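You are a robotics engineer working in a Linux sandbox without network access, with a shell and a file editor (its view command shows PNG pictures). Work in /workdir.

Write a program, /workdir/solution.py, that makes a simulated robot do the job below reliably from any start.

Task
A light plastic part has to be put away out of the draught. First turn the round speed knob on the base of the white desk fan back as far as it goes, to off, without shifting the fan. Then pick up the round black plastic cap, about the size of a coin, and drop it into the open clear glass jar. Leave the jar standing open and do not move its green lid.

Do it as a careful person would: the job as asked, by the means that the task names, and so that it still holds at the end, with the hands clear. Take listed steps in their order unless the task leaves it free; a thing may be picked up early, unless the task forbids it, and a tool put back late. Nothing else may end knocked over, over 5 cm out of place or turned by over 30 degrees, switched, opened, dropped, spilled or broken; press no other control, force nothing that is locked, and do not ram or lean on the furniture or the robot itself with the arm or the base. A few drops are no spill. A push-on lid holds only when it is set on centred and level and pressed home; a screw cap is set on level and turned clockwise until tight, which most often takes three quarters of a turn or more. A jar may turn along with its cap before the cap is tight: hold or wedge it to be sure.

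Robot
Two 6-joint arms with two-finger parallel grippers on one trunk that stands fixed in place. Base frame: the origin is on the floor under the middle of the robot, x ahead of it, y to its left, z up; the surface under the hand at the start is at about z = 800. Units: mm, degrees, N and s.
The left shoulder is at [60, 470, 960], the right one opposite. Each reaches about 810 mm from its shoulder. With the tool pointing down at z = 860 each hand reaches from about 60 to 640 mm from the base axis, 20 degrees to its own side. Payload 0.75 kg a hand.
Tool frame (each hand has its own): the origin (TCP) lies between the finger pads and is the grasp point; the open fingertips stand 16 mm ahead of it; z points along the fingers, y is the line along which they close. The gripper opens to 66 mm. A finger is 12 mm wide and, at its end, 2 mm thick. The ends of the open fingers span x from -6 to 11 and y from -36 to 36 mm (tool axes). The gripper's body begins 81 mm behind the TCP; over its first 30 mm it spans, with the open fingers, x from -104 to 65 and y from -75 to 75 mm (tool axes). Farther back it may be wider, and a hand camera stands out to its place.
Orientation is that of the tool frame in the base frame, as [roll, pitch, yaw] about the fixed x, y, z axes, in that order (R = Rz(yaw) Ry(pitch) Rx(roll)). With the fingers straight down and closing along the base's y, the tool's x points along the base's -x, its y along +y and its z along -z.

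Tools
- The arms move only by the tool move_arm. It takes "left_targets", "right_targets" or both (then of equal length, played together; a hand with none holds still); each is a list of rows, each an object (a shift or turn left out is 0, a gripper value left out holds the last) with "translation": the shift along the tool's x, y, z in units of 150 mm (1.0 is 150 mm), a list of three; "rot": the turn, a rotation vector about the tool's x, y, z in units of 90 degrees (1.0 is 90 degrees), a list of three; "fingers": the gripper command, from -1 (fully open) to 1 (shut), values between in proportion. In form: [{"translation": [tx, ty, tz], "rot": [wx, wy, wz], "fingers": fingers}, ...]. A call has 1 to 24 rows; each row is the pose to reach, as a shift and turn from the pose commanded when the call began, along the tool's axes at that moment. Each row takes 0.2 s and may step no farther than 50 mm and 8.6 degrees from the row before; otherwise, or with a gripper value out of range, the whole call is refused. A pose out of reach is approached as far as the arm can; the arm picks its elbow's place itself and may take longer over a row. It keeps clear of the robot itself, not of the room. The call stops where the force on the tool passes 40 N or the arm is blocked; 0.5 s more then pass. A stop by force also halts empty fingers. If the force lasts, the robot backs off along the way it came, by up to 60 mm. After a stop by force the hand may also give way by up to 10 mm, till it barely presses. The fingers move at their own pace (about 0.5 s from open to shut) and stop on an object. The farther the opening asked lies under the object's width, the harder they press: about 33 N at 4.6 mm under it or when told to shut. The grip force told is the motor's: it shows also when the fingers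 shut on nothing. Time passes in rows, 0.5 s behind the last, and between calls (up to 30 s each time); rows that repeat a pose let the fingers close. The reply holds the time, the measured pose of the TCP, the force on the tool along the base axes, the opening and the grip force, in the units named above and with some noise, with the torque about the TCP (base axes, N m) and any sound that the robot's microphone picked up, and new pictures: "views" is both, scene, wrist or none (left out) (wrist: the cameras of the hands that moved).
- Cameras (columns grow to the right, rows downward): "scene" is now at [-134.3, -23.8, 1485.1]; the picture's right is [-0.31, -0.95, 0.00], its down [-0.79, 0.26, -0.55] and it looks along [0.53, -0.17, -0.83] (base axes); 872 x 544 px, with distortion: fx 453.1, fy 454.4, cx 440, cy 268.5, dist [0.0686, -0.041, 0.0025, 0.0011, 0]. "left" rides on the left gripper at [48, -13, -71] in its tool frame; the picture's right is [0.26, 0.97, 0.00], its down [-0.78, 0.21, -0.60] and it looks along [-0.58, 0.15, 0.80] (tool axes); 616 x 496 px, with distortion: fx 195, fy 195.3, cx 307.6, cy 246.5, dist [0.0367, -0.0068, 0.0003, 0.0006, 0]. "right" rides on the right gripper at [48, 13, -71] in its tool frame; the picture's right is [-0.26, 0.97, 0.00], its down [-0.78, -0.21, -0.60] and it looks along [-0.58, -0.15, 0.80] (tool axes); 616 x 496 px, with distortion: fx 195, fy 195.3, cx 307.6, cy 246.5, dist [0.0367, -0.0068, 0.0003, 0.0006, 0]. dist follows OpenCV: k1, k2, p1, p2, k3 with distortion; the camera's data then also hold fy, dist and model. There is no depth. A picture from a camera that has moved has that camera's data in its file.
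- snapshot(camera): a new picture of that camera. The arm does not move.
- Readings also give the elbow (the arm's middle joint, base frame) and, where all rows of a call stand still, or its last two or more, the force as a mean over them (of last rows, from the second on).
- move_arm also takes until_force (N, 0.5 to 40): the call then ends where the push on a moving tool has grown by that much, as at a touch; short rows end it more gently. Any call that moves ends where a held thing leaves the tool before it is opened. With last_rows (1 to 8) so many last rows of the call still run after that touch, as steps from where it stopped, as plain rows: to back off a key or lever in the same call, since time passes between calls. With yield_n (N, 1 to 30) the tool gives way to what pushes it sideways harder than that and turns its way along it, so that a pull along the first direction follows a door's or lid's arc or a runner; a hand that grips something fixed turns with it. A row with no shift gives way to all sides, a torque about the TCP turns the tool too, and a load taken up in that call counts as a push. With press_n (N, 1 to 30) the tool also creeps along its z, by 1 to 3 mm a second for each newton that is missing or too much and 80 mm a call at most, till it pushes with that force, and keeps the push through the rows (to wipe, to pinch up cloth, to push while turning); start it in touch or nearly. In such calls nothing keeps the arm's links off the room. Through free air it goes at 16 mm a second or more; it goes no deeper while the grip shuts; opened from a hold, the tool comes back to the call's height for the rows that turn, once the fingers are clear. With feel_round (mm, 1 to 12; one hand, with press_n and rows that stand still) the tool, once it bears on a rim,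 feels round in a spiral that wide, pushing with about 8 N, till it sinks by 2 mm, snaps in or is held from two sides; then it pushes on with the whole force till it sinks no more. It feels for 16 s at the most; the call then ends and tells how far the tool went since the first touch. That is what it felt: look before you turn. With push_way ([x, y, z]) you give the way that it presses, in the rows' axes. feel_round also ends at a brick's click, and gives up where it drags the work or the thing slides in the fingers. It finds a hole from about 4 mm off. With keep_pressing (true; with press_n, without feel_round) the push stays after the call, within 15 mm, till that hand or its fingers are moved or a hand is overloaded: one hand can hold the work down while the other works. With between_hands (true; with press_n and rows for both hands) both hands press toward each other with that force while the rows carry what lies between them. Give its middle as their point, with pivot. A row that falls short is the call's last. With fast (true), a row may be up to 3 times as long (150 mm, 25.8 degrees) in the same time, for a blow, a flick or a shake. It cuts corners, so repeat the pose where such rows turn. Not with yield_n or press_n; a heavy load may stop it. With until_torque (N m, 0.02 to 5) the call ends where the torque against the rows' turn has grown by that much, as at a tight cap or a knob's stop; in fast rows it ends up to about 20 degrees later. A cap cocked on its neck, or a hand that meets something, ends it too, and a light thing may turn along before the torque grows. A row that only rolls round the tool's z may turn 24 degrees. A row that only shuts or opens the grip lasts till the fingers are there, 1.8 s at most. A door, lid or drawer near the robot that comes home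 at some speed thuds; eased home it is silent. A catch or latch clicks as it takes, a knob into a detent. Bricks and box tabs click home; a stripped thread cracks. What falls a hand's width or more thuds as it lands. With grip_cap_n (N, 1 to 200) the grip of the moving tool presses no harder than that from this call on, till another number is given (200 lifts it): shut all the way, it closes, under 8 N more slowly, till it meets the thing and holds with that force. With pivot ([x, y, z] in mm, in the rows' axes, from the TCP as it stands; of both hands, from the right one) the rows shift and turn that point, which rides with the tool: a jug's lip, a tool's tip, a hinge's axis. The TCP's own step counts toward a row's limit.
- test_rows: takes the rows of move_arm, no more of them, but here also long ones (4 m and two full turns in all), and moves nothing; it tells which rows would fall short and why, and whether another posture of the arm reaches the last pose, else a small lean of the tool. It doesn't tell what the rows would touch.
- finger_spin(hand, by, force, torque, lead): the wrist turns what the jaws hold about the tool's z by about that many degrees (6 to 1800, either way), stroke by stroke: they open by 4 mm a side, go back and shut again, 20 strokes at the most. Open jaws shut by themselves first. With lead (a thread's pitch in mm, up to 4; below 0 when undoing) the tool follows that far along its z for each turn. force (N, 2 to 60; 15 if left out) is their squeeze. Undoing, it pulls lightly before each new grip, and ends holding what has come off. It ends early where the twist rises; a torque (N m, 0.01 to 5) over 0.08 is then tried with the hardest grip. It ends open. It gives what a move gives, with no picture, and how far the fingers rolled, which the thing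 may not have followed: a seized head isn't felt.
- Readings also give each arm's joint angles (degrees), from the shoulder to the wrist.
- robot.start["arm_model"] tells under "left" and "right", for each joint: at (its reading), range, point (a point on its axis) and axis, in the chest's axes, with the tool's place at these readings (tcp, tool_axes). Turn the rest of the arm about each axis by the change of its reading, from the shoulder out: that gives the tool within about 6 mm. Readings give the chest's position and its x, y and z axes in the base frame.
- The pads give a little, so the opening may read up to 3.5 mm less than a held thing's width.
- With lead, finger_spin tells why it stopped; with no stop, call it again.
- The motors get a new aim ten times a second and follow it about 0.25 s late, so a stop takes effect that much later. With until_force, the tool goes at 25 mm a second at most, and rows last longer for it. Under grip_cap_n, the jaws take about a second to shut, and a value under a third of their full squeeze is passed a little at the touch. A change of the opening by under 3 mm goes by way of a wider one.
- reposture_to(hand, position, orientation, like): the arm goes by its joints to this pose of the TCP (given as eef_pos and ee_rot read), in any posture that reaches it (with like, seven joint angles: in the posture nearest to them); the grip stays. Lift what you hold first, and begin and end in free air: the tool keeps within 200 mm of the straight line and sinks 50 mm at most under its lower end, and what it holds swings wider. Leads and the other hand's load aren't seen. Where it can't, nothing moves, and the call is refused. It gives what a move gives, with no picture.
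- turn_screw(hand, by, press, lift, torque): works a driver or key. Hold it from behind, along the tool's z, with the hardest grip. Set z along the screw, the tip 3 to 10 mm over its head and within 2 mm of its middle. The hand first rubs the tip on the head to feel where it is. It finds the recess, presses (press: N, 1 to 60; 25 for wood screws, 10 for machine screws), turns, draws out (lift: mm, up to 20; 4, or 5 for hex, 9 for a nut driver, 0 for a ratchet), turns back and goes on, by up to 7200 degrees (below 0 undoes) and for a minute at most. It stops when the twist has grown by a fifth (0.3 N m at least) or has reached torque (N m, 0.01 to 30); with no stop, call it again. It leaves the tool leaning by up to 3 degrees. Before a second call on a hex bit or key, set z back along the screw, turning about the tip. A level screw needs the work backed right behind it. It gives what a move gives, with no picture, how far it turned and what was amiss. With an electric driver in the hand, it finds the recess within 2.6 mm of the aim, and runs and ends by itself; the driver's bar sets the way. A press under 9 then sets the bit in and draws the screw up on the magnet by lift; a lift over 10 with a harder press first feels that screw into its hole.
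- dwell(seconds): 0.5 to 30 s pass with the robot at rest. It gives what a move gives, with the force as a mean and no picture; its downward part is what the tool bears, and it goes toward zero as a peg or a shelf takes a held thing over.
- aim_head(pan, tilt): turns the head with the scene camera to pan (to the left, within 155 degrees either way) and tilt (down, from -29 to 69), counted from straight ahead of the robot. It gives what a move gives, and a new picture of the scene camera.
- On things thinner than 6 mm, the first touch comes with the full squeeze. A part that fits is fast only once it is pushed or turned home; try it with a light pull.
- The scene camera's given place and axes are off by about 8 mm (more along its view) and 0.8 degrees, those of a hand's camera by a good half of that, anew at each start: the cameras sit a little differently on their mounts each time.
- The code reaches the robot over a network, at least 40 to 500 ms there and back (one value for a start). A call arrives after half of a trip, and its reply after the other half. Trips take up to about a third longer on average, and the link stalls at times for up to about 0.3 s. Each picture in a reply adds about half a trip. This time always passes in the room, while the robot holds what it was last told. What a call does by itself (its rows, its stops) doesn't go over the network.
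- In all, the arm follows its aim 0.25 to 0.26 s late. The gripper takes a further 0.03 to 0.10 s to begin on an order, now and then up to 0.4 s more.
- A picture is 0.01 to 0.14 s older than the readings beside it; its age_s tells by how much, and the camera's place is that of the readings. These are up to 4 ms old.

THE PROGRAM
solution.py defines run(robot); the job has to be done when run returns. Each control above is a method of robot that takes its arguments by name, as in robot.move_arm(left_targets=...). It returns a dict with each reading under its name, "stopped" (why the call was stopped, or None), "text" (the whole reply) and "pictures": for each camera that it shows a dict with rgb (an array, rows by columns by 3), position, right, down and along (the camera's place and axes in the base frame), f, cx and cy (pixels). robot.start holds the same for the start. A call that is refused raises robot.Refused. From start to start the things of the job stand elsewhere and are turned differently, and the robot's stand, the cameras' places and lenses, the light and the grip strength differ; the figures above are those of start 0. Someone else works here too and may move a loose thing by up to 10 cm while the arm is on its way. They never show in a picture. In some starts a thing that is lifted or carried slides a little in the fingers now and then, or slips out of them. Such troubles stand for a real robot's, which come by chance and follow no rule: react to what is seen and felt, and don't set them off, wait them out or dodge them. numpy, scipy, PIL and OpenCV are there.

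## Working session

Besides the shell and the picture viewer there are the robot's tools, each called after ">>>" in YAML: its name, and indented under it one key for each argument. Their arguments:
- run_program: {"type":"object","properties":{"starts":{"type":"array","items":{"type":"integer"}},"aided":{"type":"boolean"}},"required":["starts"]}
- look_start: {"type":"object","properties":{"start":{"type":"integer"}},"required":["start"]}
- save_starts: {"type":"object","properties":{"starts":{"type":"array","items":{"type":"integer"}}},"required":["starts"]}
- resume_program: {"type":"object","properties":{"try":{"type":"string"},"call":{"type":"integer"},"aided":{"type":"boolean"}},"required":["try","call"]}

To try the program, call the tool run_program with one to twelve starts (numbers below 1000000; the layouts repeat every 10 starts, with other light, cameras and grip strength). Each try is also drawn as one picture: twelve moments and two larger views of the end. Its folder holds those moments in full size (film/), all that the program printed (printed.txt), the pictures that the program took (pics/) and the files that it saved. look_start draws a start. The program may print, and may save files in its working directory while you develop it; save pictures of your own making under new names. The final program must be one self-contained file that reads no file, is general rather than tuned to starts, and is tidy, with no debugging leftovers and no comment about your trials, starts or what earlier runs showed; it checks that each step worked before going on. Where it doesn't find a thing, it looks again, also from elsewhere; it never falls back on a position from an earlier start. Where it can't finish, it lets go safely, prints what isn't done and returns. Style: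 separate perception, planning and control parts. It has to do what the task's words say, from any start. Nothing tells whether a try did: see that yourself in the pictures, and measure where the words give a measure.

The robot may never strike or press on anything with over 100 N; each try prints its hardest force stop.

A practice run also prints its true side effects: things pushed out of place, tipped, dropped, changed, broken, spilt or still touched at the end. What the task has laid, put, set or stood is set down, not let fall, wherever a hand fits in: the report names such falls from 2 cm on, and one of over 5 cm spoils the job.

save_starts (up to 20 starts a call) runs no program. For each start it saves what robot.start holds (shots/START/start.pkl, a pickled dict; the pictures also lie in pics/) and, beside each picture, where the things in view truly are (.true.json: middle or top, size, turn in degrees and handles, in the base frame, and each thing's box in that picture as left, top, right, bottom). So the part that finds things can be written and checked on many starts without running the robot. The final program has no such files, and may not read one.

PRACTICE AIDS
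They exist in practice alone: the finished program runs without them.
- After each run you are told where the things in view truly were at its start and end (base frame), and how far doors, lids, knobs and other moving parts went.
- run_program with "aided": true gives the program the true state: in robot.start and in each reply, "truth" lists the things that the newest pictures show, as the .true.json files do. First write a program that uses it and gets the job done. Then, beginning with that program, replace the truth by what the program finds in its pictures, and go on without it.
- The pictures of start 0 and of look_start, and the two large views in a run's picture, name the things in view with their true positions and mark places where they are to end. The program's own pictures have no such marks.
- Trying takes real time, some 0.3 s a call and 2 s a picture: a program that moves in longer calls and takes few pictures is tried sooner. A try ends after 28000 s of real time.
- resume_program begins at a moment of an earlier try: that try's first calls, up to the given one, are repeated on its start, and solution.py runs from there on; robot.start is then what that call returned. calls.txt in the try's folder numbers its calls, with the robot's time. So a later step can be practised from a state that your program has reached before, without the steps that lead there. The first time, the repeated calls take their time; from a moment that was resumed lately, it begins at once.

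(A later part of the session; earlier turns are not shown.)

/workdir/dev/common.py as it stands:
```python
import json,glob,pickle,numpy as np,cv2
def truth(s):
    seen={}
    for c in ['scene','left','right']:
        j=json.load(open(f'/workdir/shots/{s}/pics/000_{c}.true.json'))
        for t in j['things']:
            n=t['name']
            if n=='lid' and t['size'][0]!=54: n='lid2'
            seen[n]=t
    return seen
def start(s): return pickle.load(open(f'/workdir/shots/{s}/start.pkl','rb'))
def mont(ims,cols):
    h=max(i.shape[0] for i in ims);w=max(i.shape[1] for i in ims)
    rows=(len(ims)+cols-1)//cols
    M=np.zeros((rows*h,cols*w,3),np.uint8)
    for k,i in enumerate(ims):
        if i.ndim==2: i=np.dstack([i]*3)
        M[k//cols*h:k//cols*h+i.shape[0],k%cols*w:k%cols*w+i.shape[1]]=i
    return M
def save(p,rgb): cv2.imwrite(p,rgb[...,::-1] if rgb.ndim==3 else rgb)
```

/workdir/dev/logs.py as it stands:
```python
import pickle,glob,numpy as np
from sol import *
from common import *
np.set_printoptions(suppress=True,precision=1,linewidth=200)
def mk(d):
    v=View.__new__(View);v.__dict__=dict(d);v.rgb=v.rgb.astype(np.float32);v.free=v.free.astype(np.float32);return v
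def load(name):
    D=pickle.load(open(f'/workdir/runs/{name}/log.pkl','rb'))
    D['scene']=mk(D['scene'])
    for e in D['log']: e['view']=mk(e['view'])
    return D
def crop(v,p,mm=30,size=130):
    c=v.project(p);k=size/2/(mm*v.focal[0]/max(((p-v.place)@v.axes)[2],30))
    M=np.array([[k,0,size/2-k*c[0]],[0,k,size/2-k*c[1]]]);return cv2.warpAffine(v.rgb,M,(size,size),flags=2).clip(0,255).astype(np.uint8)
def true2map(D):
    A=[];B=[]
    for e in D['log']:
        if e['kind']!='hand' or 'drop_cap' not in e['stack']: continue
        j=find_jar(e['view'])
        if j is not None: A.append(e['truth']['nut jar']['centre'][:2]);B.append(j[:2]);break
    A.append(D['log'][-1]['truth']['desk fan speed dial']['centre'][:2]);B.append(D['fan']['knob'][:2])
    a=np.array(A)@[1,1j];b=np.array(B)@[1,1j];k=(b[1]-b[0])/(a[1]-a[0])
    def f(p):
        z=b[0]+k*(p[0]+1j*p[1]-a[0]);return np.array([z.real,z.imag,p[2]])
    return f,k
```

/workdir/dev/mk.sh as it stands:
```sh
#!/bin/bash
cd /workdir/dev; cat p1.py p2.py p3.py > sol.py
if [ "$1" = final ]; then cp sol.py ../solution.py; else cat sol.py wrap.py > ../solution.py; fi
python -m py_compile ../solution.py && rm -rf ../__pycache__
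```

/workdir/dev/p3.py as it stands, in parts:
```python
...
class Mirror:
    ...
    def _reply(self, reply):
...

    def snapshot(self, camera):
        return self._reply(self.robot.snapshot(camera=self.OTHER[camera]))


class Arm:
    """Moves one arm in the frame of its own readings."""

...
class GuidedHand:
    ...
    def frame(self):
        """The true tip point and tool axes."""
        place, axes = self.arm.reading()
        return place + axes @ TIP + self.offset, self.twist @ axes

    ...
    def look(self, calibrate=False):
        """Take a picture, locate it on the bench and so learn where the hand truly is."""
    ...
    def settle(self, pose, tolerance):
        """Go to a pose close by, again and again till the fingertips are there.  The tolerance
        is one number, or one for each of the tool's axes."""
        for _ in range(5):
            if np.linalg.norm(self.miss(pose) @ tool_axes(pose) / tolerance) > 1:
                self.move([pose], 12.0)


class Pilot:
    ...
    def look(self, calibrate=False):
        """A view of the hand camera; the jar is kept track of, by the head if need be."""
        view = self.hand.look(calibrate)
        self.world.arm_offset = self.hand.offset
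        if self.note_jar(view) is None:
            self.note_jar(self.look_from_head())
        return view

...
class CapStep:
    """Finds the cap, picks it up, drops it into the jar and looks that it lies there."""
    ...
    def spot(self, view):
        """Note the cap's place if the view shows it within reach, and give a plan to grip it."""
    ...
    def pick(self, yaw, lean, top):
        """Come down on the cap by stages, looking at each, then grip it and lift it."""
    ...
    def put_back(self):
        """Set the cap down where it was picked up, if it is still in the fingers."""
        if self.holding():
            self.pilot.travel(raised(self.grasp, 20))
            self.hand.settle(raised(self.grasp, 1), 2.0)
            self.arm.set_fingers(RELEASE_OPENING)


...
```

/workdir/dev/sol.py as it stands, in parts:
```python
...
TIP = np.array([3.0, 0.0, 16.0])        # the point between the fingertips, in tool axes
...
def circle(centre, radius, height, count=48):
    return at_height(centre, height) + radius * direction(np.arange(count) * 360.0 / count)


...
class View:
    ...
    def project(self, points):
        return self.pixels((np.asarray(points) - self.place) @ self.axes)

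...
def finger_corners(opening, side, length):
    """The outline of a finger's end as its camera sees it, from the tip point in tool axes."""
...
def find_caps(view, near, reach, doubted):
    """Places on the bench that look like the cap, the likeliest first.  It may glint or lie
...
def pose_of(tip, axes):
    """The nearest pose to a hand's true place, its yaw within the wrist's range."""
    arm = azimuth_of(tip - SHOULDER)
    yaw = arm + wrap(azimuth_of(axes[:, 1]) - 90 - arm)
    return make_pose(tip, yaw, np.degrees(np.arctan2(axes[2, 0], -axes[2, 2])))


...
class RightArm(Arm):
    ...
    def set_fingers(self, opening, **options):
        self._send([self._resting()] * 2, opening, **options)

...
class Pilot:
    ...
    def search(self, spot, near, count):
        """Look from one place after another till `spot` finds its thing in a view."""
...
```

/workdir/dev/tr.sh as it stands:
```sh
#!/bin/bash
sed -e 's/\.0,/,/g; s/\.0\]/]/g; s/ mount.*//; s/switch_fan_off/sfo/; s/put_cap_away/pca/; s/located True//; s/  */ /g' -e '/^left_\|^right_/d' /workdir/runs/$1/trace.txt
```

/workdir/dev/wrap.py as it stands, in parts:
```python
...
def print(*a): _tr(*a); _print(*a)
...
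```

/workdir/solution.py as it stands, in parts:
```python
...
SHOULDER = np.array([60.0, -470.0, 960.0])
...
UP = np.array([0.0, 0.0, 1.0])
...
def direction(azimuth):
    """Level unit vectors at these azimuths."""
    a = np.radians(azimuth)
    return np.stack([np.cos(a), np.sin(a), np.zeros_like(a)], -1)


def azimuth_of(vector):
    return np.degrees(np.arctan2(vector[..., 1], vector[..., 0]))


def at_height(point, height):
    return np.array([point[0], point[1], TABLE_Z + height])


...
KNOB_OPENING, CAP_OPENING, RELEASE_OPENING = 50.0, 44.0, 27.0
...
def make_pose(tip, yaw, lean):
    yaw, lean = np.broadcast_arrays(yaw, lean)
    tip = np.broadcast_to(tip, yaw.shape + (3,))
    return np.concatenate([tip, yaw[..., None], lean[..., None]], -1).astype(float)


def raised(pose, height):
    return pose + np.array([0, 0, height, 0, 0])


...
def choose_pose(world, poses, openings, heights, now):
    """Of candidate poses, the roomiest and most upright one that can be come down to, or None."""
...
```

>>> run_program:
  starts: [43,71,60,75,57]
  aided: true

```text
start 43: the program ran to its end; ended at 300 s after 131 calls; force stops 0; side effects: none; picture: runs/029_start43/film.png
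truly, at the start (base frame, mm): desk fan speed dial middle [480.0, -210.0, 847.0], turned to 80.0 degrees (shut 0.0, open 120.0); hinge cap middle [416.0, -7.0, 805.0], turned -62.0 degrees; nut jar middle [302.0, -29.0, 844.0], turned -161.0 degrees; desk fan vanes middle [480.0, -238.0, 1065.0], turned to 18405.5 degrees (shut 0.0, open 180.0); desk fan middle [480.0, -280.0, 999.0], turned 180.0 degrees; lid middle [380.0, 180.0, 807.0], turned -90.0 degrees; spray bottle trigger middle [350.0, 389.0, 1025.0], turned to -0.0 degrees (shut 0.0, open 20.0); spray bottle middle [350.0, 352.0, 935.0], turned -90.0 degrees; kitchen scale middle [558.0, 80.0, 809.0], turned 0.0 degrees; cleaning brush middle [515.0, 270.0, 817.0], turned -78.0 degrees; kitchen scale tare button middle [613.0, -6.0, 819.0], slid to -0.0 (shut 0.0, open 2.0)
truly, at the end (base frame, mm): desk fan speed dial middle [480.0, -210.0, 847.0], turned to -0.0 degrees (shut 0.0, open 120.0); hinge cap middle [308.0, -125.0, 813.0], turned 26.0 degrees; nut jar middle [315.0, -127.0, 844.0], turned -162.0 degrees; desk fan vanes middle [480.0, -238.0, 1065.0], turned to 203336.1 degrees (shut 0.0, open 180.0); lid middle [380.0, 180.0, 807.0], turned -90.0 degrees; desk fan middle [480.0, -280.0, 999.0], turned -180.0 degrees; kitchen scale middle [558.0, 80.0, 809.0], turned 0.0 degrees; spray bottle middle [350.0, 352.0, 935.0], turned -90.0 degrees; spares drawer middle [423.0, 180.0, 680.0], slid to 0.0 (shut 0.0, open 300.0); cleaning brush middle [515.0, 270.0, 817.0], turned -78.0 degrees; spray bottle trigger middle [350.0, 389.0, 1025.0], turned to -0.0 degrees (shut 0.0, open 20.0)
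truly, parts that move: desk fan speed dial turns from 0 (shut) to 120 (open) degrees: 80 at the start, -0 to 80.2 on the way, -0 at the end; desk fan vanes turns from 0 (shut) to 180 (open) degrees: 18405.5 at the start, 18405.5 to 203336 on the way, 203336 at the end; spray bottle trigger turns from 0 (shut) to 20 (open) degrees: -0 at the start, -0 to -0 on the way, -0 at the end; kitchen scale tare button slides from 0 (shut) to 2 (open) mm: -0 at the start, -0 to -0 on the way, -0 at the end; slotted terminal screw turns from 0 (shut) to 340 (open) degrees: 0 at the start, 0 to 0 on the way, 0 at the end; cross-head terminal screw turns from 0 (shut) to 340 (open) degrees: 0 at the start, 0 to 0 on the way, 0 at the end; middle right small parts cabinet drawer slides from 0 (shut) to 117 (open) mm: 0 at the start, 0 to 0 on the way, 0 at the end; top right small parts cabinet drawer slides from 0 (shut) to 117 (open) mm: 0 at the start, 0 to 0 on the way, 0 at the end
The knob is at its stop, 0 mm from where it was first seen.
Trying again, because the cap lay out of the working arm's reach.
The cap lies in the jar.

start 71: the program ran to its end; ended at 272 s after 119 calls; force stops 0; side effects: none; picture: runs/029_start71/film.png
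truly, at the start (base frame, mm): desk fan speed dial middle [480.0, -210.0, 847.0], turned to 80.0 degrees (shut 0.0, open 120.0); hinge cap middle [434.0, -59.0, 805.0], turned 25.0 degrees; nut jar middle [371.0, 10.0, 844.0], turned -55.0 degrees; desk fan vanes middle [480.0, -238.0, 1065.0], turned to 18506.6 degrees (shut 0.0, open 180.0); lid middle [380.0, 180.0, 807.0], turned -90.0 degrees; desk fan middle [480.0, -280.0, 999.0], turned 180.0 degrees; spray bottle trigger middle [350.0, 389.0, 1025.0], turned to -0.0 degrees (shut 0.0, open 20.0); spray bottle middle [350.0, 353.0, 935.0], turned -90.0 degrees; kitchen scale middle [558.0, 80.0, 809.0], turned 0.0 degrees; cleaning brush middle [515.0, 270.0, 817.0], turned -78.0 degrees; kitchen scale tare button middle [613.0, -6.0, 819.0], slid to -0.0 (shut 0.0, open 2.0)
truly, at the end (base frame, mm): desk fan speed dial middle [480.0, -210.0, 847.0], turned to -0.0 degrees (shut 0.0, open 120.0); hinge cap middle [434.0, -59.0, 805.0], turned 25.0 degrees; nut jar middle [371.0, 10.0, 844.0], turned -55.0 degrees; spray bottle trigger middle [350.0, 389.0, 1025.0], turned to -0.0 degrees (shut 0.0, open 20.0); spray bottle middle [350.0, 353.0, 935.0], turned -90.0 degrees; desk fan vanes middle [480.0, -238.0, 1065.0], turned to 191739.0 degrees (shut 0.0, open 180.0); desk fan middle [480.0, -280.0, 999.0], turned -180.0 degrees; cleaning rag middle [373.0, 598.0, 801.0], its own corners [[266.0, 695.0, 801.0], [274.0, 497.0, 801.0], [473.0, 505.0, 801.0], [465.0, 702.0, 801.0]], 100% lying open; lid middle [380.0, 180.0, 807.0], turned -90.0 degrees; cross-head terminal screw middle [523.0, 394.0, 828.0], turned to 0.0 degrees (shut 0.0, open 340.0); slotted terminal screw middle [527.0, 426.0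, 828.0], turned to 0.0 degrees (shut 0.0, open 340.0)
truly, parts that move: desk fan speed dial turns from 0 (shut) to 120 (open) degrees: 80 at the start, -0 to 80.1 on the way, -0 at the end; desk fan vanes turns from 0 (shut) to 180 (open) degrees: 18506.6 at the start, 18506.6 to 191739 on the way, 191739 at the end; spray bottle trigger turns from 0 (shut) to 20 (open) degrees: -0 at the start, -0 to -0 on the way, -0 at the end; kitchen scale tare button slides from 0 (shut) to 2 (open) mm: -0 at the start, -0 to -0 on the way, -0 at the end; middle right small parts cabinet drawer slides from 0 (shut) to 117 (open) mm: 0 at the start, 0 to 0 on the way, 0 at the end; top right small parts cabinet drawer slides from 0 (shut) to 117 (open) mm: 0 at the start, 0 to 0 on the way, 0 at the end; bottom right small parts cabinet drawer slides from 0 (shut) to 117 (open) mm: 0 at the start, 0 to 0 on the way, 0 at the end; spares drawer slides from 0 (shut) to 300 (open) mm: 0 at the start, 0 to 0 on the way, 0 at the end
The knob is at its stop, 1 mm from where it was first seen.
Trying again, because the cap lay out of the working arm's reach.
Traceback (most recent call last):
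  File "solution.py", line 1531, in run
    _run(_Spy(robot))
    ~~~~^^^^^^^^^^^^^
  File "solution.py", line 1445, in run
    persist(cap_step.attempt, 12)
    ~~~~~~~^^^^^^^^^^^^^^^^^^^^^^
  File "solution.py", line 1424, in persist
    return step()
  File "solution.py", line 1405, in attempt
    self.start_afresh()
    ~~~~~~~~~~~~~~~~~^^
  File "solution.py", line 1392, in start_afresh
    self.begin(self.pilot.hand_over(), Mirror.FLIP * self.beyond[np.argmax(views)])
               ~~~~~~~~~~~~~~~~~~~~^^
  File "solution.py", line 1192, in hand_over
    other = Pilot(Mirror(self.robot))
                  ~~~~~~^^^^^^^^^^^^
  File "solution.py", line 896, in __init__
    self.start = self._reply(robot.dwell(seconds=0.5))
                             ^^^^^^^^^^^
AttributeError: 'Mirror' object has no attribute 'dwell'

start 60: the program ran to its end; ended at 301 s after 168 calls; force stops 0; side effects: none; picture: runs/029_start60/film.png
truly, at the start (base frame, mm): desk fan speed dial middle [480.0, -260.0, 847.0], turned to 80.0 degrees (shut 0.0, open 120.0); hinge cap middle [407.0, -102.0, 805.0], turned 173.0 degrees; nut jar middle [293.0, -2.0, 844.0], turned 135.0 degrees; desk fan vanes middle [480.0, -288.0, 1065.0], turned to 18911.3 degrees (shut 0.0, open 180.0); lid middle [380.0, 130.0, 807.0], turned -90.0 degrees; desk fan middle [480.0, -330.0, 999.0], turned 180.0 degrees; spray bottle trigger middle [350.0, 339.0, 1025.0], turned to -0.0 degrees (shut 0.0, open 20.0); spray bottle middle [350.0, 302.0, 935.0], turned -90.0 degrees; kitchen scale middle [558.0, 30.0, 809.0], turned 0.0 degrees; cleaning brush middle [515.0, 220.0, 817.0], turned -78.0 degrees; kitchen scale tare button middle [613.0, -56.0, 819.0], slid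 to -0.0 (shut 0.0, open 2.0)
truly, at the end (base frame, mm): desk fan speed dial middle [480.0, -260.0, 847.0], turned to -0.0 degrees (shut 0.0, open 120.0); hinge cap middle [305.0, -12.0, 809.0], turned -141.0 degrees; nut jar middle [293.0, -2.0, 844.0], turned 135.0 degrees; lid middle [380.0, 130.0, 807.0], turned -90.0 degrees; spray bottle middle [350.0, 302.0, 935.0], turned -90.0 degrees; kitchen scale middle [558.0, 30.0, 809.0], turned 0.0 degrees; desk fan vanes middle [480.0, -288.0, 1065.0], turned to 198697.8 degrees (shut 0.0, open 180.0); cleaning brush middle [515.0, 220.0, 817.0], turned -78.0 degrees; kitchen scale tare button middle [613.0, -56.0, 819.0], slid to -0.0 (shut 0.0, open 2.0); spares drawer middle [423.0, 130.0, 680.0], slid to 0.0 (shut 0.0, open 300.0); desk fan middle [480.0, -330.0, 999.0], turned -180.0 degrees; lid middle [610.0, 250.0, 847.0], turned -120.0 degrees; flux jar middle [610.0, 250.0, 825.0], turned -120.0 degrees; test probe middle [677.0, -47.0, 806.0], turned -95.0 degrees; cross-head terminal screw middle [523.0, 344.0, 828.0], turned to 0.0 degrees (shut 0.0, open 340.0); terminal block middle [525.0, 360.0, 813.0], turned -97.0 degrees
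truly, parts that move: desk fan speed dial turns from 0 (shut) to 120 (open) degrees: 80 at the start, -0 to 82.2 on the way, -0 at the end; desk fan vanes turns from 0 (shut) to 180 (open) degrees: 18911.3 at the start, 18911.3 to 198698 on the way, 198698 at the end; spray bottle trigger turns from 0 (shut) to 20 (open) degrees: -0 at the start, -0 to -0 on the way, -0 at the end; kitchen scale tare button slides from 0 (shut) to 2 (open) mm: -0 at the start, -0 to -0 on the way, -0 at the end; top right small parts cabinet drawer slides from 0 (shut) to 117 (open) mm: 0 at the start, 0 to 0 on the way, 0 at the end; middle right small parts cabinet drawer slides from 0 (shut) to 117 (open) mm: 0 at the start, 0 to 0 on the way, 0 at the end; bottom right small parts cabinet drawer slides from 0 (shut) to 117 (open) mm: 0 at the start, 0 to 0 on the way, 0 at the end; desk lamp switch slides from 0 (shut) to 2 (open) mm: -0 at the start, -0 to -0 on the way, -0 at the end
The knob is at its stop, 1 mm from where it was first seen.
Trying again, because the cap lay out of the working arm's reach.
Trying again, because the fingers did not shut on the cap.
The cap lies in the jar.

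start 75: the program ran to its end; ended at 388 s after 188 calls; force stops 0; side effects: hinge cap was dragged, not carried; picture: runs/029_start75/film.png
truly, at the start (base frame, mm): desk fan speed dial middle [530.0, -310.0, 847.0], turned to 80.0 degrees (shut 0.0, open 120.0); hinge cap middle [342.0, -127.0, 805.0], turned -144.0 degrees; nut jar middle [433.0, -111.0, 844.0], turned -69.0 degrees; spray bottle trigger middle [400.0, 289.0, 1025.0], turned to -0.0 degrees (shut 0.0, open 20.0); desk fan vanes middle [530.0, -338.0, 1065.0], turned to 17064.8 degrees (shut 0.0, open 180.0); desk fan middle [530.0, -380.0, 999.0], turned 180.0 degrees; spray bottle middle [400.0, 253.0, 935.0], turned -90.0 degrees; cleaning rag middle [423.0, 498.0, 801.0], its own corners [[316.0, 595.0, 801.0], [324.0, 397.0, 801.0], [523.0, 405.0, 801.0], [515.0, 602.0, 801.0]], 100% lying open; lamp driver board middle [575.0, 540.0, 809.0], turned -71.0 degrees; radio board middle [585.0, 435.0, 809.0], turned -114.0 degrees
truly, at the end (base frame, mm): desk fan speed dial middle [530.0, -310.0, 847.0], turned to -0.0 degrees (shut 0.0, open 120.0); hinge cap middle [387.0, -179.0, 805.0], turned -116.0 degrees; nut jar middle [433.0, -111.0, 844.0], turned -69.0 degrees; spray bottle trigger middle [400.0, 289.0, 1025.0], turned to -0.0 degrees (shut 0.0, open 20.0); spray bottle middle [400.0, 253.0, 935.0], turned -90.0 degrees; desk fan vanes middle [530.0, -338.0, 1065.0], turned to 197337.6 degrees (shut 0.0, open 180.0); desk fan middle [530.0, -380.0, 999.0], turned -180.0 degrees; cleaning rag middle [423.0, 498.0, 801.0], its own corners [[316.0, 595.0, 801.0], [324.0, 397.0, 801.0], [523.0, 405.0, 801.0], [515.0, 602.0, 801.0]], 100% lying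 open
truly, parts that move: desk fan speed dial turns from 0 (shut) to 120 (open) degrees: 80 at the start, -0 to 80 on the way, -0 at the end; spray bottle trigger turns from 0 (shut) to 20 (open) degrees: -0 at the start, -0 to -0 on the way, -0 at the end; desk fan vanes turns from 0 (shut) to 180 (open) degrees: 17064.8 at the start, 17064.8 to 197338 on the way, 197338 at the end; kitchen scale tare button slides from 0 (shut) to 2 (open) mm: -0 at the start, -0 to -0 on the way, -0 at the end; spares drawer slides from 0 (shut) to 300 (open) mm: 0 at the start, 0 to 0 on the way, 0 at the end; top right small parts cabinet drawer slides from 0 (shut) to 117 (open) mm: 0 at the start, 0 to 0 on the way, 0 at the end; middle right small parts cabinet drawer slides from 0 (shut) to 117 (open) mm: 0 at the start, 0 to 0 on the way, 0 at the end; bottom right small parts cabinet drawer slides from 0 (shut) to 117 (open) mm: 0 at the start, 0 to 0 on the way, 0 at the end
The knob is at its stop, 0 mm from where it was first seen.
Trying again, because the cap lay out of the working arm's reach.
Trying again, because the fingers did not shut on the cap.
Trying again, because the fingers did not shut on the cap.
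Traceback (most recent call last):
  File "solution.py", line 1531, in run
    _run(_Spy(robot))
    ~~~~^^^^^^^^^^^^^
  File "solution.py", line 1445, in run
    persist(cap_step.attempt, 12)
    ~~~~~~~^^^^^^^^^^^^^^^^^^^^^^
  File "solution.py", line 1424, in persist
    return step()
  File "solution.py", line 1405, in attempt
    self.start_afresh()
    ~~~~~~~~~~~~~~~~~^^
  File "solution.py", line 1392, in start_afresh
    self.begin(self.pilot.hand_over(), Mirror.FLIP * self.beyond[np.argmax(views)])
               ~~~~~~~~~~~~~~~~~~~~^^
  File "solution.py", line 1192, in hand_over
    other = Pilot(Mirror(self.robot))
                  ~~~~~~^^^^^^^^^^^^
  File "solution.py", line 896, in __init__
    self.start = self._reply(robot.dwell(seconds=0.5))
                             ^^^^^^^^^^^
AttributeError: 'Mirror' object has no attribute 'dwell'

start 57: the program ran to its end; ended at 315 s after 147 calls; force stops 0; side effects: none; picture: runs/029_start57/film.png
truly, at the start (base frame, mm): desk fan speed dial middle [530.0, -210.0, 847.0], turned to 80.0 degrees (shut 0.0, open 120.0); hinge cap middle [479.0, -10.0, 805.0], turned -72.0 degrees; nut jar middle [397.0, 79.0, 844.0], turned 9.0 degrees; desk fan vanes middle [530.0, -238.0, 1065.0], turned to 18101.9 degrees (shut 0.0, open 180.0); lid middle [430.0, 180.0, 807.0], turned -90.0 degrees; spray bottle trigger middle [400.0, 389.0, 1025.0], turned to -0.0 degrees (shut 0.0, open 20.0); desk fan middle [530.0, -280.0, 999.0], turned 180.0 degrees; spray bottle middle [400.0, 352.0, 935.0], turned -90.0 degrees; cleaning brush middle [565.0, 270.0, 817.0], turned -78.0 degrees; kitchen scale middle [608.0, 80.0, 809.0], turned 0.0 degrees; spares drawer middle [473.0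, 180.0, 680.0], slid to 0.0 (shut 0.0, open 300.0)
truly, at the end (base frame, mm): desk fan speed dial middle [530.0, -210.0, 847.0], turned to -0.0 degrees (shut 0.0, open 120.0); hinge cap middle [389.0, 96.0, 813.0], turned 94.0 degrees; nut jar middle [397.0, 79.0, 844.0], turned 9.0 degrees; lid middle [430.0, 180.0, 807.0], turned -90.0 degrees; spray bottle middle [400.0, 352.0, 935.0], turned -90.0 degrees; kitchen scale middle [608.0, 80.0, 809.0], turned 0.0 degrees; cleaning brush middle [565.0, 270.0, 817.0], turned -78.0 degrees; kitchen scale tare button middle [663.0, -6.0, 819.0], slid to -0.0 (shut 0.0, open 2.0); desk fan vanes middle [530.0, -238.0, 1065.0], turned to 209084.0 degrees (shut 0.0, open 180.0); spares drawer middle [473.0, 180.0, 680.0], slid to 0.0 (shut 0.0, open 300.0); lid middle [660.0, 300.0, 847.0], turned -120.0 degrees; flux jar middle [660.0, 300.0, 825.0], turned -120.0 degrees; desk fan middle [530.0, -280.0, 999.0], turned -180.0 degrees; test probe middle [727.0, 3.0, 806.0], turned -95.0 degrees; test probe middle [766.0, 43.0, 806.0], turned -86.0 degrees; terminal block middle [575.0, 410.0, 813.0], turned -97.0 degrees
truly, parts that move: desk fan speed dial turns from 0 (shut) to 120 (open) degrees: 80 at the start, -0 to 80 on the way, -0 at the end; desk fan vanes turns from 0 (shut) to 180 (open) degrees: 18101.9 at the start, 18101.9 to 209084 on the way, 209084 at the end; spray bottle trigger turns from 0 (shut) to 20 (open) degrees: -0 at the start, -0 to -0 on the way, -0 at the end; spares drawer slides from 0 (shut) to 300 (open) mm: 0 at the start, 0 to 0 on the way, 0 at the end; kitchen scale tare button slides from 0 (shut) to 2 (open) mm: -0 at the start, -0 to -0 on the way, -0 at the end; top right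 small parts cabinet drawer slides from 0 (shut) to 117 (open) mm: 0 at the start, 0 to 0 on the way, 0 at the end; middle right small parts cabinet drawer slides from 0 (shut) to 117 (open) mm: 0 at the start, 0 to 0 on the way, 0 at the end; bottom right small parts cabinet drawer slides from 0 (shut) to 117 (open) mm: 0 at the start, 0 to 0 on the way, 0 at the end
The knob is at its stop, 0 mm from where it was first seen.
Trying again, because the cap lay out of the working arm's reach.
The cap lies in the jar.
```

```bash
cd /workdir/dev; for r in 029_start60 029_start75; do echo == $r; grep "mount" ../runs/$r/trace.txt | sed 's/.*mount//' | uniq; ./tr.sh $r | grep -v "lead\|path\|snapshot\| jar \[.*873\|jar None" | sed -n '/out of the working/,$p' | sed 's/| knob.*cap/| cap/; s/attempt>//; s/>move_arm//; s/ jar \[.*//; s/>look>look>picture//' | cut -c1-150 | head -48; done
```

```text
== 029_start60
 [ 39.7  16.5 -72.5]
 [ 39.7  16.5 -72. ]
 [ 39.8  17.  -73. ]
 [ 42.   14.  -65.8]
 [ 42.   14.  -65.7]
Trying again, because the cap lay out of the working arm's reach.
101 t=200.2 search 1 l [404.8, -30, 949] w 50.0 0.0 F [12, -19.2, 1.2] | cap [407, -102, 805] 0
 look 48 pose [405.8 30.4 933.7 60. -19. ] offset [-1.3 -0.6 0.8] twist [3.7 3.9 0.2]
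 cap [402.5 101.9] 0.77 1.15
103 t=203.4 pick>set_fingers 2 l [404.7, -29.8, 949.9] w 43.9 0.1 F [3.5, -5.1, -4] | cap [407, -102, 805] 0
105 t=206.2 pick>confirm_cap 1 l [399.6, -101.7, 933.5] w 43.9 0.1 F [-3.2, 6.5, -0.5] | cap [407, -102, 805] 0
 look 50 pose [404.9 103.9 922.4 66.2 -34.5] offset [ 1.6 -2.9 3.9] twist [ 3.3 3.7 -0.4]
 cap [402.5 101.9] 0.89 1.53
108 t=210.7 pick>confirm_cap 1 l [398.8, -100.9, 866.4] w 43.9 0.1 F [-9.8, 15.6, -0.2] | cap [407, -102, 805] 0
 look 52 pose [405.1 103.3 855.7 65.4 -34.2] offset [ 2.8 -2.7 4.3] twist [ 3.3 3.5 -1.2]
 cap [404.5 100.9] 0.97 1.31
111 t=214.7 pick>confirm_cap 1 l [399.8, -101.1, 826.1] w 43.9 0.1 F [-2.7, 5.6, 0.5] | cap [407, -102, 805] 0
 look 54 pose [407.4 103.5 816.1 66.1 -34.7] offset [ 4.2 -2.9 5. ] twist [ 3.3 3.4 -1.6]
 cap [403.5 99.9] 0.73 1.61
118 t=222.0 pick>confirm_cap 1 l [399.6, -101.8, 815.9] w 43.9 0.0 F [-4.2, 7.5, -0.8] | cap [407, -102, 805] 0
 look 56 pose [407.5 104.7 806.1 66.2 -34.8] offset [ 4.5 -2.5 5.2] twist [ 3. 3. -2.]
 cap [402.5 100.9] 0.46 1.57
123 t=227.4 pick>confirm_cap 1 l [398, -101.4, 814.3] w 43.9 0.1 F [5.2, -9.2, -0.8] | cap [407, -102, 805] 0
 look 58 pose [406. 104.7 804.8 66.9 -35. ] offset [ 4.8 -2.3 5.5] twist [ 3.1 3.2 -1.9]
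 cap [402.5 100.9] 0.41 1.50
125 t=232.7 pick>set_fingers 2 l [399, -101.1, 815.6] w 0.0 5.6 F [-3.6, 8.8, -2.6] | cap [431, -128, 805] 0
126 t=233.8 pick>set_fingers 2 l [399.1, -101.3, 816] w 0.0 5.9 F [-4.2, 7.2, -2.3] | cap [431, -128, 805] 0
Trying again, because the fingers did not shut on the cap.
129 t=238.8 search>travel 1 l [403.9, -85.7, 876.7] w 0.0 5.2 F [-0.9, 2.6, -5.5] | cap [431, -128, 805] 0
 look 60 pose [408.5 88.3 866.2 68.8 -31.1] offset [ 1.8 -1.9 4.9] twist [ 3.6 3.5 -1. ]
132 t=243.2 search 1 l [401.1, -28.4, 955.2] w 0.0 5.7 F [10.7, -15.9, 1.1] | cap [431, -128, 805] 0
 look 62 pose [402. 28.8 940.1 61. -18.7] offset [-1.3 -0.6 1. ] twist [3.6 4. 0.3]
 cap [429.2 128.5] 0.96 0.96
134 t=246.7 pick>set_fingers 2 l [400.8, -28.3, 955.8] w 43.9 0.1 F [6.2, -8.5, -2.1] | cap [431, -128, 805] 0
136 t=249.5 pick>confirm_cap 1 l [427.3, -127.2, 927.7] w 43.9 0.1 F [-14.9, 25.7, -2.9] | cap [431, -128, 805] 0
 look 64 pose [434.1 128.7 915.9 57.8 -39. ] offset [ 1.6 -4.1 2.5] twist [ 3.2 3.7 -0.1]
 cap [428.2 128.5] 1.17 1.84
139 t=254.2 pick>confirm_cap 1 l [422, -128.4, 858.5] w 43.9 0.1 F [6.4, -9.9, 2.1] | cap [431, -128, 805] 0
 look 66 pose [430.7 129.4 847.4 57.4 -38.7] offset [ 3.6 -4.7 3.2] twist [ 3. 3.6 -1. ]
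 cap [427.2 126.5] 1.08 2.02
146 t=262.0 pick>confirm_cap 1 l [419.7, -127.3, 822.1] w 43.9 0.1 F [9.4, -15.5, -5.3] | cap [431, -128, 805] 0
 look 68 pose [429.8 128.2 811.7 58.2 -39.7] offset [ 5.2 -5.2 3.9] twist [ 3.1 3.5 -1.4]
 cap [427.2 126.5] 0.68 1.94
150 t=266.6 pick>confirm_cap 1 l [419, -128.4, 813.1] w 43.9 0.0 F [-7.3, 9.4, 3.6] | cap [431, -128, 805] 0
 look 70 pose [429.1 129.9 802.7 58.4 -40.1] offset [ 5.2 -4.7 3.8] twist [ 3.3 3.4 -1.5]
 cap [427.2 126.5] 0.55 2.09
152 t=271.3 pick>set_fingers 2 l [419, -128.5, 813] w 16.6 6.0 F [-2.5, 3.4, 2.6] | cap [431, -129, 806] 2
153 t=272.4 pick>set_fingers 2 l [419, -128.5, 813] w 15.8 18.0 F [-3.7, 3.3, 3.6] | cap [431, -129, 806] 2
158 t=281.0 drop 1 l [285.3, -9.3, 931.6] w 15.8 17.9 F [5, -10.9, -0.6] | cap [281, -6, 918] 37
 look 72 pose [282. 5.3 916.5 57.6 -2.9] offset [-3.3 -1.4 1. ] twist [ 3. 4.8 -0.2]
160 t=283.9 drop 1 l [297, -4.9, 914.2] w 15.8 18.2 F [-2.5, 5.9, -6.3] | cap [294, -2, 900] 35
 look 73 pose [294.5 1.6 898.4 55.8 -4.5] offset [-2.9 -0.9 0.3] twist [ 3. 4.5 -0.5]
162 t=286.5 drop 1 l [296.1, -6, 908.5] w 15.8 17.7 F [2, -5.5, -0.9] | cap [293, -3, 895] 35
== 029_start75
 [ 52.7  13.3 -82.3]
 [ 52.5  13.3 -82.2]
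 [ 52.7  13.2 -82. ]
 [ 42.8   8.5 -67.5]
 [ 43.    8.5 -67.7]
Trying again, because the cap lay out of the working arm's reach.
104 t=206.7 search 1 l [270, -73.3, 965.6] w 50.0 0.1 F [-2.5, 12.6, -2.4] | cap [342, -127, 805] 0
 look 44 pose [276.9 72.1 946.1 29.6 -20. ] offset [ 4.8 -2.5 -3.4] twist [-0.5 -1. -1.9]
 cap [339.6 123. ] 1.90 1.52
105 t=209.6 pick>set_fingers 2 l [269.5, -73.6, 965.4] w 44.0 0.1 F [-2.2, 3.6, 0.7] | cap [342, -127, 805] 0
107 t=212.7 pick>confirm_cap 1 l [334.2, -120.7, 932.1] w 44.0 0.0 F [-1.5, 1.9, 0.9] | cap [342, -127, 805] 0
 look 45 pose [338.2 125.5 912.9 57.6 -34.2] offset [ 0.8 -0.9 -4.3] twist [-0.3 -0.3 -1.4]
 cap [340.6 122. ] 1.91 2.04
109 t=216.7 pick>confirm_cap 1 l [340.2, -116.2, 871.2] w 44.0 0.0 F [-3.4, 8.2, 1.4] | cap [342, -127, 805] 0
 look 46 pose [343.8 121.6 853. 57. -33.9] offset [ 0.2 -0.1 -3.2] twist [-0.4 -0.2 -1.2]
 cap [339.6 123. ] 1.79 1.60
113 t=221.2 pick>confirm_cap 1 l [337.2, -121.5, 834.4] w 44.0 0.1 F [0.1, -0.8, -2.5] | cap [342, -127, 805] 0
 look 48 pose [340.4 127.4 817.1 57.7 -35.3] offset [-0.3 0. -2.5] twist [-0.2 0. -1.1]
 cap [340.6 123. ] 1.57 1.53
120 t=228.5 pick>confirm_cap 1 l [338.7, -120.7, 822.4] w 44.0 0.1 F [1.2, -4.4, -2] | cap [342, -127, 805] 0
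 look 50 pose [341.6 127.1 805.3 57.3 -35.1] offset [-0.6 0.6 -2.4] twist [-0.3 -0.2 -0.8]
 cap [340.6 122. ] 1.29 1.39 [402.6 85. ] 0.55 1.08
122 t=233.7 pick>set_fingers 2 l [339.6, -120, 823.3] w 0.0 16.6 F [-4.5, 11.1, -2.6] | cap [360, -155, 805] 0
123 t=234.8 pick>set_fingers 2 l [339.7, -120.3, 823.7] w 0.0 16.4 F [-4.3, 10.2, -1.4] | cap [360, -155, 805] 0
Trying again, because the fingers did not shut on the cap.
125 t=237.1 search>travel 1 l [316.4, -101.6, 864.4] w 0.0 16.3 F [2.3, -5.4, -2.6] | cap [360, -155, 805] 0
 look 52 pose [321.3 105.2 846.6 47.5 -29.3] offset [ 1.5 -0.4 -2.4] twist [-0.5 -0.4 -1.4]
128 t=241.3 search 1 l [269.3, -71.3, 961] w 0.0 16.7 F [0.9, 0.4, -3.8] | cap [360, -155, 805] 0
 look 54 pose [276. 69.9 941.6 29.6 -19.8] offset [ 4.7 -2.7 -3.3] twist [-0.4 -1. -1.9]
 cap [358.7 150.6] 1.98 1.14
130 t=244.6 pick>set_fingers 2 l [269.1, -71.4, 962.1] w 44.2 0.1 F [-1.6, 6.1, -6.7] | cap [360, -155, 805] 0
132 t=247.9 pick>confirm_cap 1 l [353.7, -149.5, 928.8] w 44.2 0.1 F [5.4, -12.6, 3.2] | cap [360, -155, 805] 0
 look 56 pose [360.6 153.9 912.9 41.9 -39.4] offset [ 1.4 -1. -1.6] twist [ 0.1 -0.4 -1.8]
 cap [357.7 151.6] 1.88 1.81
134 t=251.5 pick>confirm_cap 1 l [353.5, -147.5, 864.9] w 44.2 0.0 F [3.5, -9.1, 1.7] | cap [360, -155, 805] 0
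 look 57 pose [359.6 152.2 849. 42.2 -39.3] offset [ 0.4 -0.5 -1.5] twist [-0. -0.4 -1.4]
 cap [357.7 149.6] 1.81 1.75
140 t=258.2 pick>confirm_cap 1 l [355.4, -147.3, 831.9] w 44.2 0.1 F [1.4, -6.2, -6] | cap [360, -155, 805] 0
 look 59 pose [362.2 152.3 817. 41.9 -40. ] offset [ 1.1 -0.5 -0.7] twist [ 0. -0.6 -1.4]
 cap [358.7 151.6] 1.63 1.57
144 t=262.8 pick>confirm_cap 1 l [354, -147.9, 817] w 44.2 0.2 F [0.1, 0.6, 1.5] | cap [360, -155, 805] 0
 look 61 pose [360.2 154.9 801.5 41.1 -40.3] offset [ 0.4 1.5 -1.3] twist [ 0.1 -0.7 -2.2]
 cap [358.7 151.6] 1.38 0.87
147 t=266.4 pick>confirm_cap 1 l [354.2, -145.5, 817.6] w 44.2 0.0 F [7.4, -16.4, -3.5] | cap [360, -155, 805] 0
 look 63 pose [359.9 151.1 802.6 42.7 -39.7] offset [ 0.2 0.1 -0.8] twist [-0.1 -0.4 -1.5]
 cap [359.7 150.6] 1.09 1.16
149 t=271.7 pick>set_fingers 2 l [354.6, -144.7, 817.4] w 0.0 1.8 F [3.7, -11.4, -2.8] | cap [387, -179, 805] 0
150 t=272.9 pick>set_fingers 2 l [354.6, -144.5, 817.3] w 0.0 2.0 F [4.4, -11, -3.4] | cap [387, -179, 805] 0
Trying again, because the fingers did not shut on the cap.
153 t=276.3 search>travel 1 l [346.9, -121.2, 866.6] w 0.0 2.1 F [8.6, -24.6, -2.2] | cap [387, -179, 805] 0
 look 65 pose [353.4 124.2 849.7 38.4 -33.1] offset [ 1.9 -1.1 -1.8] twist [-0.3 -0.6 -1.5]
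156 t=280.7 search 1 l [329.5, -71.9, 964] w 0.0 1.3 F [2.7, -8.1, -1.1] | cap [387, -179, 805] 0
 look 67 pose [335. 70.6 944.1 29.9 -19.6] offset [ 3.4 -2.6 -3.8] twist [-0.6 -0.8 -2. ]
```

```bash
cd /workdir/dev; cat > t51.py <<'E'
from logs import *
import sys
ims=[]
for r,k in (('029_start60',58),('029_start60',70),('029_start75',50),('029_start75',63)):
    e=load(r)['log'][k];v=e['view'];tip,ax=e['frame']
    c=v.project(tip);K=4;S=(640,440)
    M=np.array([[K,0,S[0]/2-K*c[0]],[0,K,S[1]/2-K*c[1]]])
    im=(255*(cv2.warpAffine(v.rgb,M,S,flags=2).clip(0,255)/255)**.55).astype(np.uint8)
    P=lambda p:(v.project(p)@M[:,:2].T+M[:,2]).round().astype(np.int32)
    for s in (-1,1): cv2.polylines(im,[P(tip+finger_corners(e['opening'],s,30)@ax.T)],False,(0,255,0),1)
    cap=find_caps(v,tip,40,[])[0]
    for h in (0,10): cv2.polylines(im,[P(circle(cap,9,h))],True,(255,255,0),1)
    print(r,k,(cap-tip)@ax,tip[2])
    ims.append(im)
save('/tmp/a.png',mont(ims,2))
E
python t51.py
```

```text
029_start60 58 [ 3.9  1.2 -2.9] 804.8473036685461
029_start60 70 [ 1.9 -0.4 -4.7] 802.6517704000778
029_start75 50 [ 4.  -1.9 -2.5] 805.2577984399226
029_start75 63 [-1.  -0.7 -2.3] 802.5911876977267
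```

View /tmp/a.png

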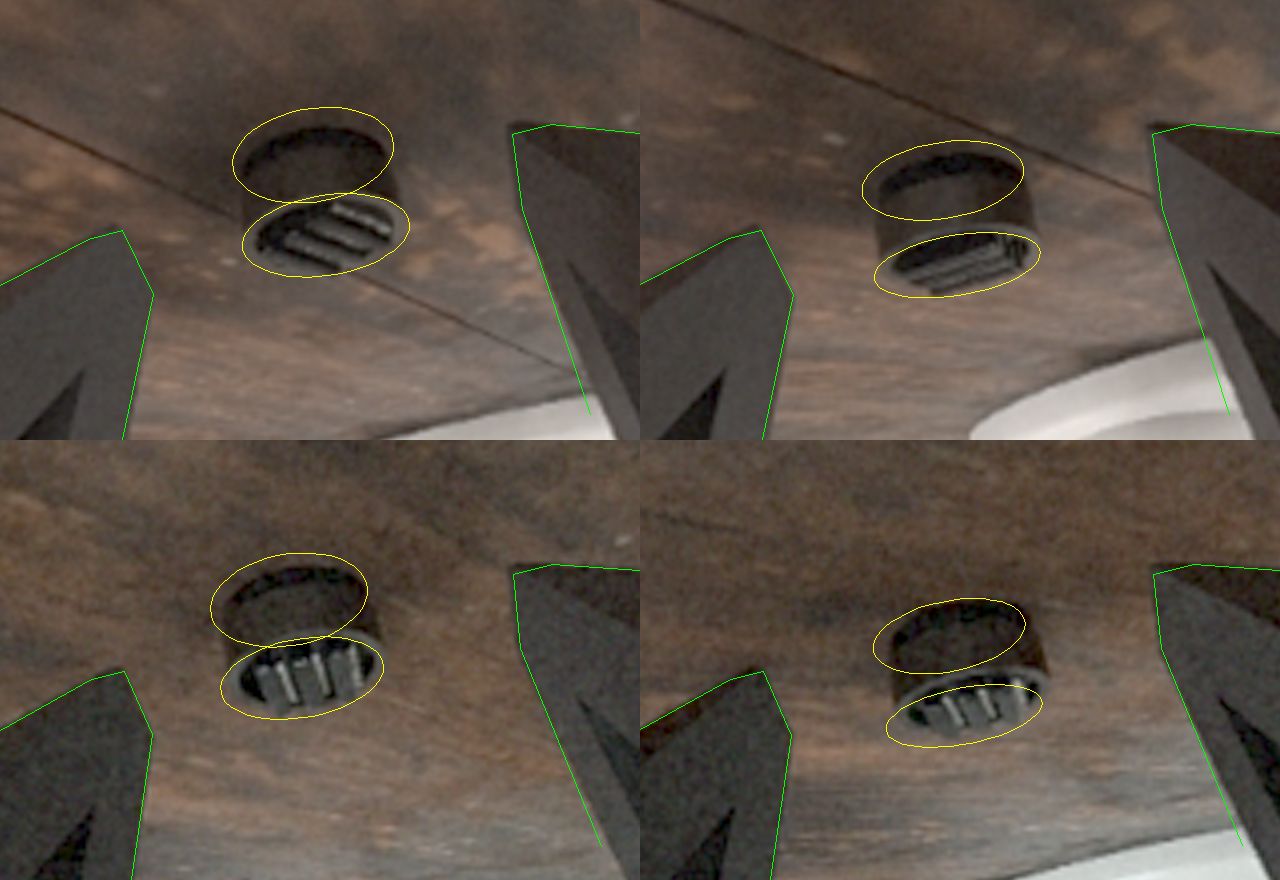

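```bash
cd /workdir/dev; cat > t52.py <<'E'
from logs import *
import os,re
for p in sorted(glob.glob('/workdir/runs/0[12]*/log.pkl')):
    r=p.split('/')[-2]
    if r<'013': continue
    try: D=load(r)
    except Exception as ex: continue
    T=open(f'/workdir/runs/{r}/trace.txt').read().splitlines()
    last=None;prev=''
    for l in T:
        m=re.match(r'\s+look (\d+)',l)
        if m: last=int(m.group(1))
        m=re.search(r'pick>set_fingers.* w ([\d.]+) ',l)
        if m and float(m.group(1))<30 and last is not None:
            e=D['log'][last];v=e['view'];tip,ax=e['frame'];last=None
            c=find_caps(v,tip,30,[])
            print(r,'lean %4.0f'%pose_of(tip,ax)[4],'roll %4.1f'%np.degrees(ax[2,1]),'z %.1f'%(tip[2]-800),(c[0]-tip)@ax if c else None,'w',m.group(1),'mount',e['mount']+TIP)
print(D['log'][-1]['truth']['hinge cap'])
E
python t52.py
```

```text
013_start31 lean   -5 roll  0.1 z 2.1 [-0.2  0.  -2.9] w 16.5 mount [ 46.8  10.2 -70.5]
013_start33 lean   -9 roll  0.1 z 3.4 [ 1.1  0.2 -1.8] w 9.2 mount [ 46.2  12.3 -72.3]
013_start39 lean    0 roll -0.1 z 1.5 None w 0.0 mount [ 43.8  16.5 -69.3]
013_start39 lean  -14 roll -0.2 z 0.9 [ 2.4  2.  -4.8] w 16.7 mount [ 43.8  16.5 -69.3]
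013_start41 lean  -10 roll -0.1 z 0.6 [ 0.1 -0.6 -4.5] w 16.8 mount [ 50.7  11.8 -69.7]
013_start45 lean    0 roll -0.3 z 1.8 [-1.   1.  -3.2] w 16.7 mount [ 46.5  12.  -72.7]
014_start40 lean  -19 roll -0.5 z 3.7 [ 3.8  0.5 -2.7] w 16.6 mount [ 44.8  15.8 -76.5]
014_start42 lean    0 roll -0.0 z 1.8 [-1.8 -1.2 -3.2] w 16.6 mount [ 34.2   9.8 -55.5]
014_start43 lean  -10 roll  0.1 z -0.1 [-2.4  1.2 -4.7] w 16.5 mount [ 49.3  12.3 -79.5]
014_start44 lean    0 roll -0.1 z 0.5 [-0.5  0.9 -4.5] w 16.9 mount [ 48.3   7.2 -74.7]
014_start46 lean   -0 roll -0.0 z 0.7 [ 2.1  0.7 -4.4] w 16.8 mount [ 47.   13.2 -74.5]
014_start48 lean    0 roll  0.1 z -0.1 [ 0.2  1.  -5.1] w 16.8 mount [ 47.2   9.2 -65.2]
014_start49 lean    0 roll -0.2 z 0.6 [ 0.  -0.  -4.4] w 16.8 mount [ 45.2  13.7 -71.5]
014_start55 lean   -0 roll -0.4 z 0.8 [-1.2  1.9 -4.2] w 16.6 mount [ 47.2  16.8 -64.8]
017_start43 lean  -20 roll -0.1 z 1.4 [ 3.5  0.3 -5.1] w 17.0 mount [ 49.5  12.3 -79.3]
017_start48 lean   -0 roll -0.0 z 2.9 [ 2.1  0.7 -2.2] w 16.8 mount [ 47.    9.2 -65. ]
018_start41 lean  -10 roll  0.1 z 1.3 [-0.6  0.  -3.6] w 16.8 mount [ 50.7  11.8 -69.8]
018_start43 lean  -10 roll  0.0 z 3.9 [ 3.9  0.6 -1.9] w 16.5 mount [ 48.7  12.  -78.8]
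018_start48 lean    0 roll -0.3 z 1.0 [-0.7  2.1 -4. ] w 16.8 mount [ 47.    9.2 -65. ]
018_start7 lean  -25 roll  0.2 z 2.8 [ 0.6 -1.1 -2.7] w 16.5 mount [ 49.2  11.7 -70. ]
022_start71 lean   -9 roll -0.6 z 0.8 [ 2.3  1.  -4.6] w 16.6 mount [ 47.3  10.  -68.5]
025_start60 lean    0 roll -0.1 z 2.0 [-1. -0. -3.] w 16.6 mount [ 39.8  17.  -73. ]
025_start62 lean    5 roll  0.3 z 2.7 [-1.8 -0.9 -2.4] w 16.6 mount [ 47.5  13.2 -70.3]
025_start75 lean   -0 roll  0.2 z 2.5 [ 1.9  1.2 -2.5] w 16.4 mount [ 52.5  13.2 -81.3]
027_start107 lean  -15 roll  0.3 z 3.2 [ 6.5 -0.9 -3.6] w 0.0 mount [ 46.2  17.7 -68.5]
027_start107 lean   10 roll -0.2 z 1.3 [-3.3 -0.1 -4.4] w 16.5 mount [ 46.2  17.7 -68.5]
028_start107 lean   -9 roll -0.3 z 1.3 [-2.6 -0.  -3.3] w 16.5 mount [ 46.2  17.8 -68.5]
029_start43 lean  -20 roll -0.2 z 1.9 [ 1.   0.1 -3.7] w 16.8 mount [ 57.   14.8 -79.8]
029_start57 lean  -25 roll -0.2 z 4.8 [ 3.2 -0.4 -1.6] w 16.3 mount [ 47.2  14.  -73.5]
029_start60 lean  -35 roll  0.5 z 4.8 [ 3.9  1.2 -2.9] w 0.0 mount [ 42.   14.  -65.7]
029_start60 lean  -40 roll  0.2 z 2.7 [ 1.9 -0.4 -4.7] w 16.6 mount [ 42.   14.  -65.7]
029_start75 lean  -35 roll  0.1 z 5.3 [ 4.  -1.9 -2.5] w 0.0 mount [ 43.    8.5 -67.7]
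029_start75 lean  -40 roll  0.1 z 2.6 [-1.  -0.7 -2.3] w 0.0 mount [ 43.    8.5 -67.7]
{'name': 'hinge cap', 'centre': [387.0, -179.0, 805.0], 'size': [18.0, 18.0, 10.0], 'yaw': -116.0, 'tilt': 0, 'foot_top_z': [800.0, 810.0]}
```

```bash
cd /workdir/dev; python - <<'E'
s=open('p3.py').read()
s=s.replace('''        self.start = self._reply(robot.dwell(seconds=0.5))
''','''        self.start = self.dwell(seconds=0.5)
''')
s=s.replace('''    def snapshot(self, camera):
        return self._reply(self.robot.snapshot(camera=self.OTHER[camera]))
''','''    def snapshot(self, camera):
        return self._reply(self.robot.snapshot(camera=self.OTHER[camera]))

    def dwell(self, seconds):
        return self._reply(self.robot.dwell(seconds=seconds))
''')
open('p3.py','w').write(s)
E
cat > exp1.py <<'E'
_X = dict(d=0, lean=0)
def grasp_pose(world, cap, yaw, lean):
    sine = np.sin(np.radians(lean))[..., None]
    return make_pose(at_height(cap, 2.0) + 3 * np.abs(sine) * UP - _X['d'] * np.sign(sine) * direction(yaw), yaw, lean)
def plan_grasp(world, cap, now):
    yaws = azimuth_of(cap - SHOULDER) + np.arange(-150.0, 151.0, 7.5)
    poses = grasp_pose(world, cap, yaws, yaws * 0 + _X['lean'])
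    pose = choose_pose(world, poses, (CAP_OPENING, 18), (0, 25, 55), now)
    return None if pose is None else (pose[3], pose[4], 55.)
def _exp(self):
    for lean, d in _PLAN:
        _X.update(d=d, lean=lean)
        try:
            plan = self.spot(self.pilot.look()) or self.pilot.search(self.spot, self.cap, 3)
            if plan is None:
                print('EXP', lean, d, 'no plan'); continue
            got = {}
            sf = self.arm.set_fingers
            def sf2(o, **k):
                if k.get('grip_cap_n') == self.TOUCH:
                    tip, ax = self.hand.frame(); got.update(rel=(self.cap - tip) @ ax, z=tip[2] - 800, c0=np.array(_TRUTH['hinge cap']['centre']), fwd=(tip - self.cap) @ direction(plan[0]))
                sf(o, **k)
                if k.get('grip_cap_n') == self.GRIP:
                    self.hand.look(); got.update(c1=np.array(_TRUTH['hinge cap']['centre']), w=self.arm.opening, tilt=_TRUTH['hinge cap']['tilt'])
            self.arm.set_fingers = sf2
            self.misses = 0; self.doubted = []
            try: self.pick(*plan)
            except NotDone as e: got['err'] = str(e)[:30]
            del self.arm.set_fingers
            if 'w' in got:
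                self.hand.look()
                print('EXP', lean, d, 'rel', got['rel'], 'z %.1f fwd %.1f' % (got['z'], got['fwd']), 'w', got['w'], self.arm.opening, 'moved %.0f' % ((got['c1'] - got['c0']) @ direction(plan[0])), 'tilt', got['tilt'], _TRUTH['hinge cap']['tilt'])
            else: print('EXP', lean, d, got)
            self.put_back()
            self.arm.set_fingers(CAP_OPENING)
            self.hand.settle(raised(self.hand.pose(), 55), 8)
        except NotDone as e:
            print('EXP trouble', e)
CapStep.attempt = _exp
_PLAN = [(-40, 9), (-40, 12), (-40, 7), (-40, 15), (-30, 7), (-30, 10), (-50, 10), (-50, 14), (30, 7), (-40, 4), (-30, 3)]
E
./mk.sh; cat exp1.py >> ../solution.py
```

```text
(no output)
```

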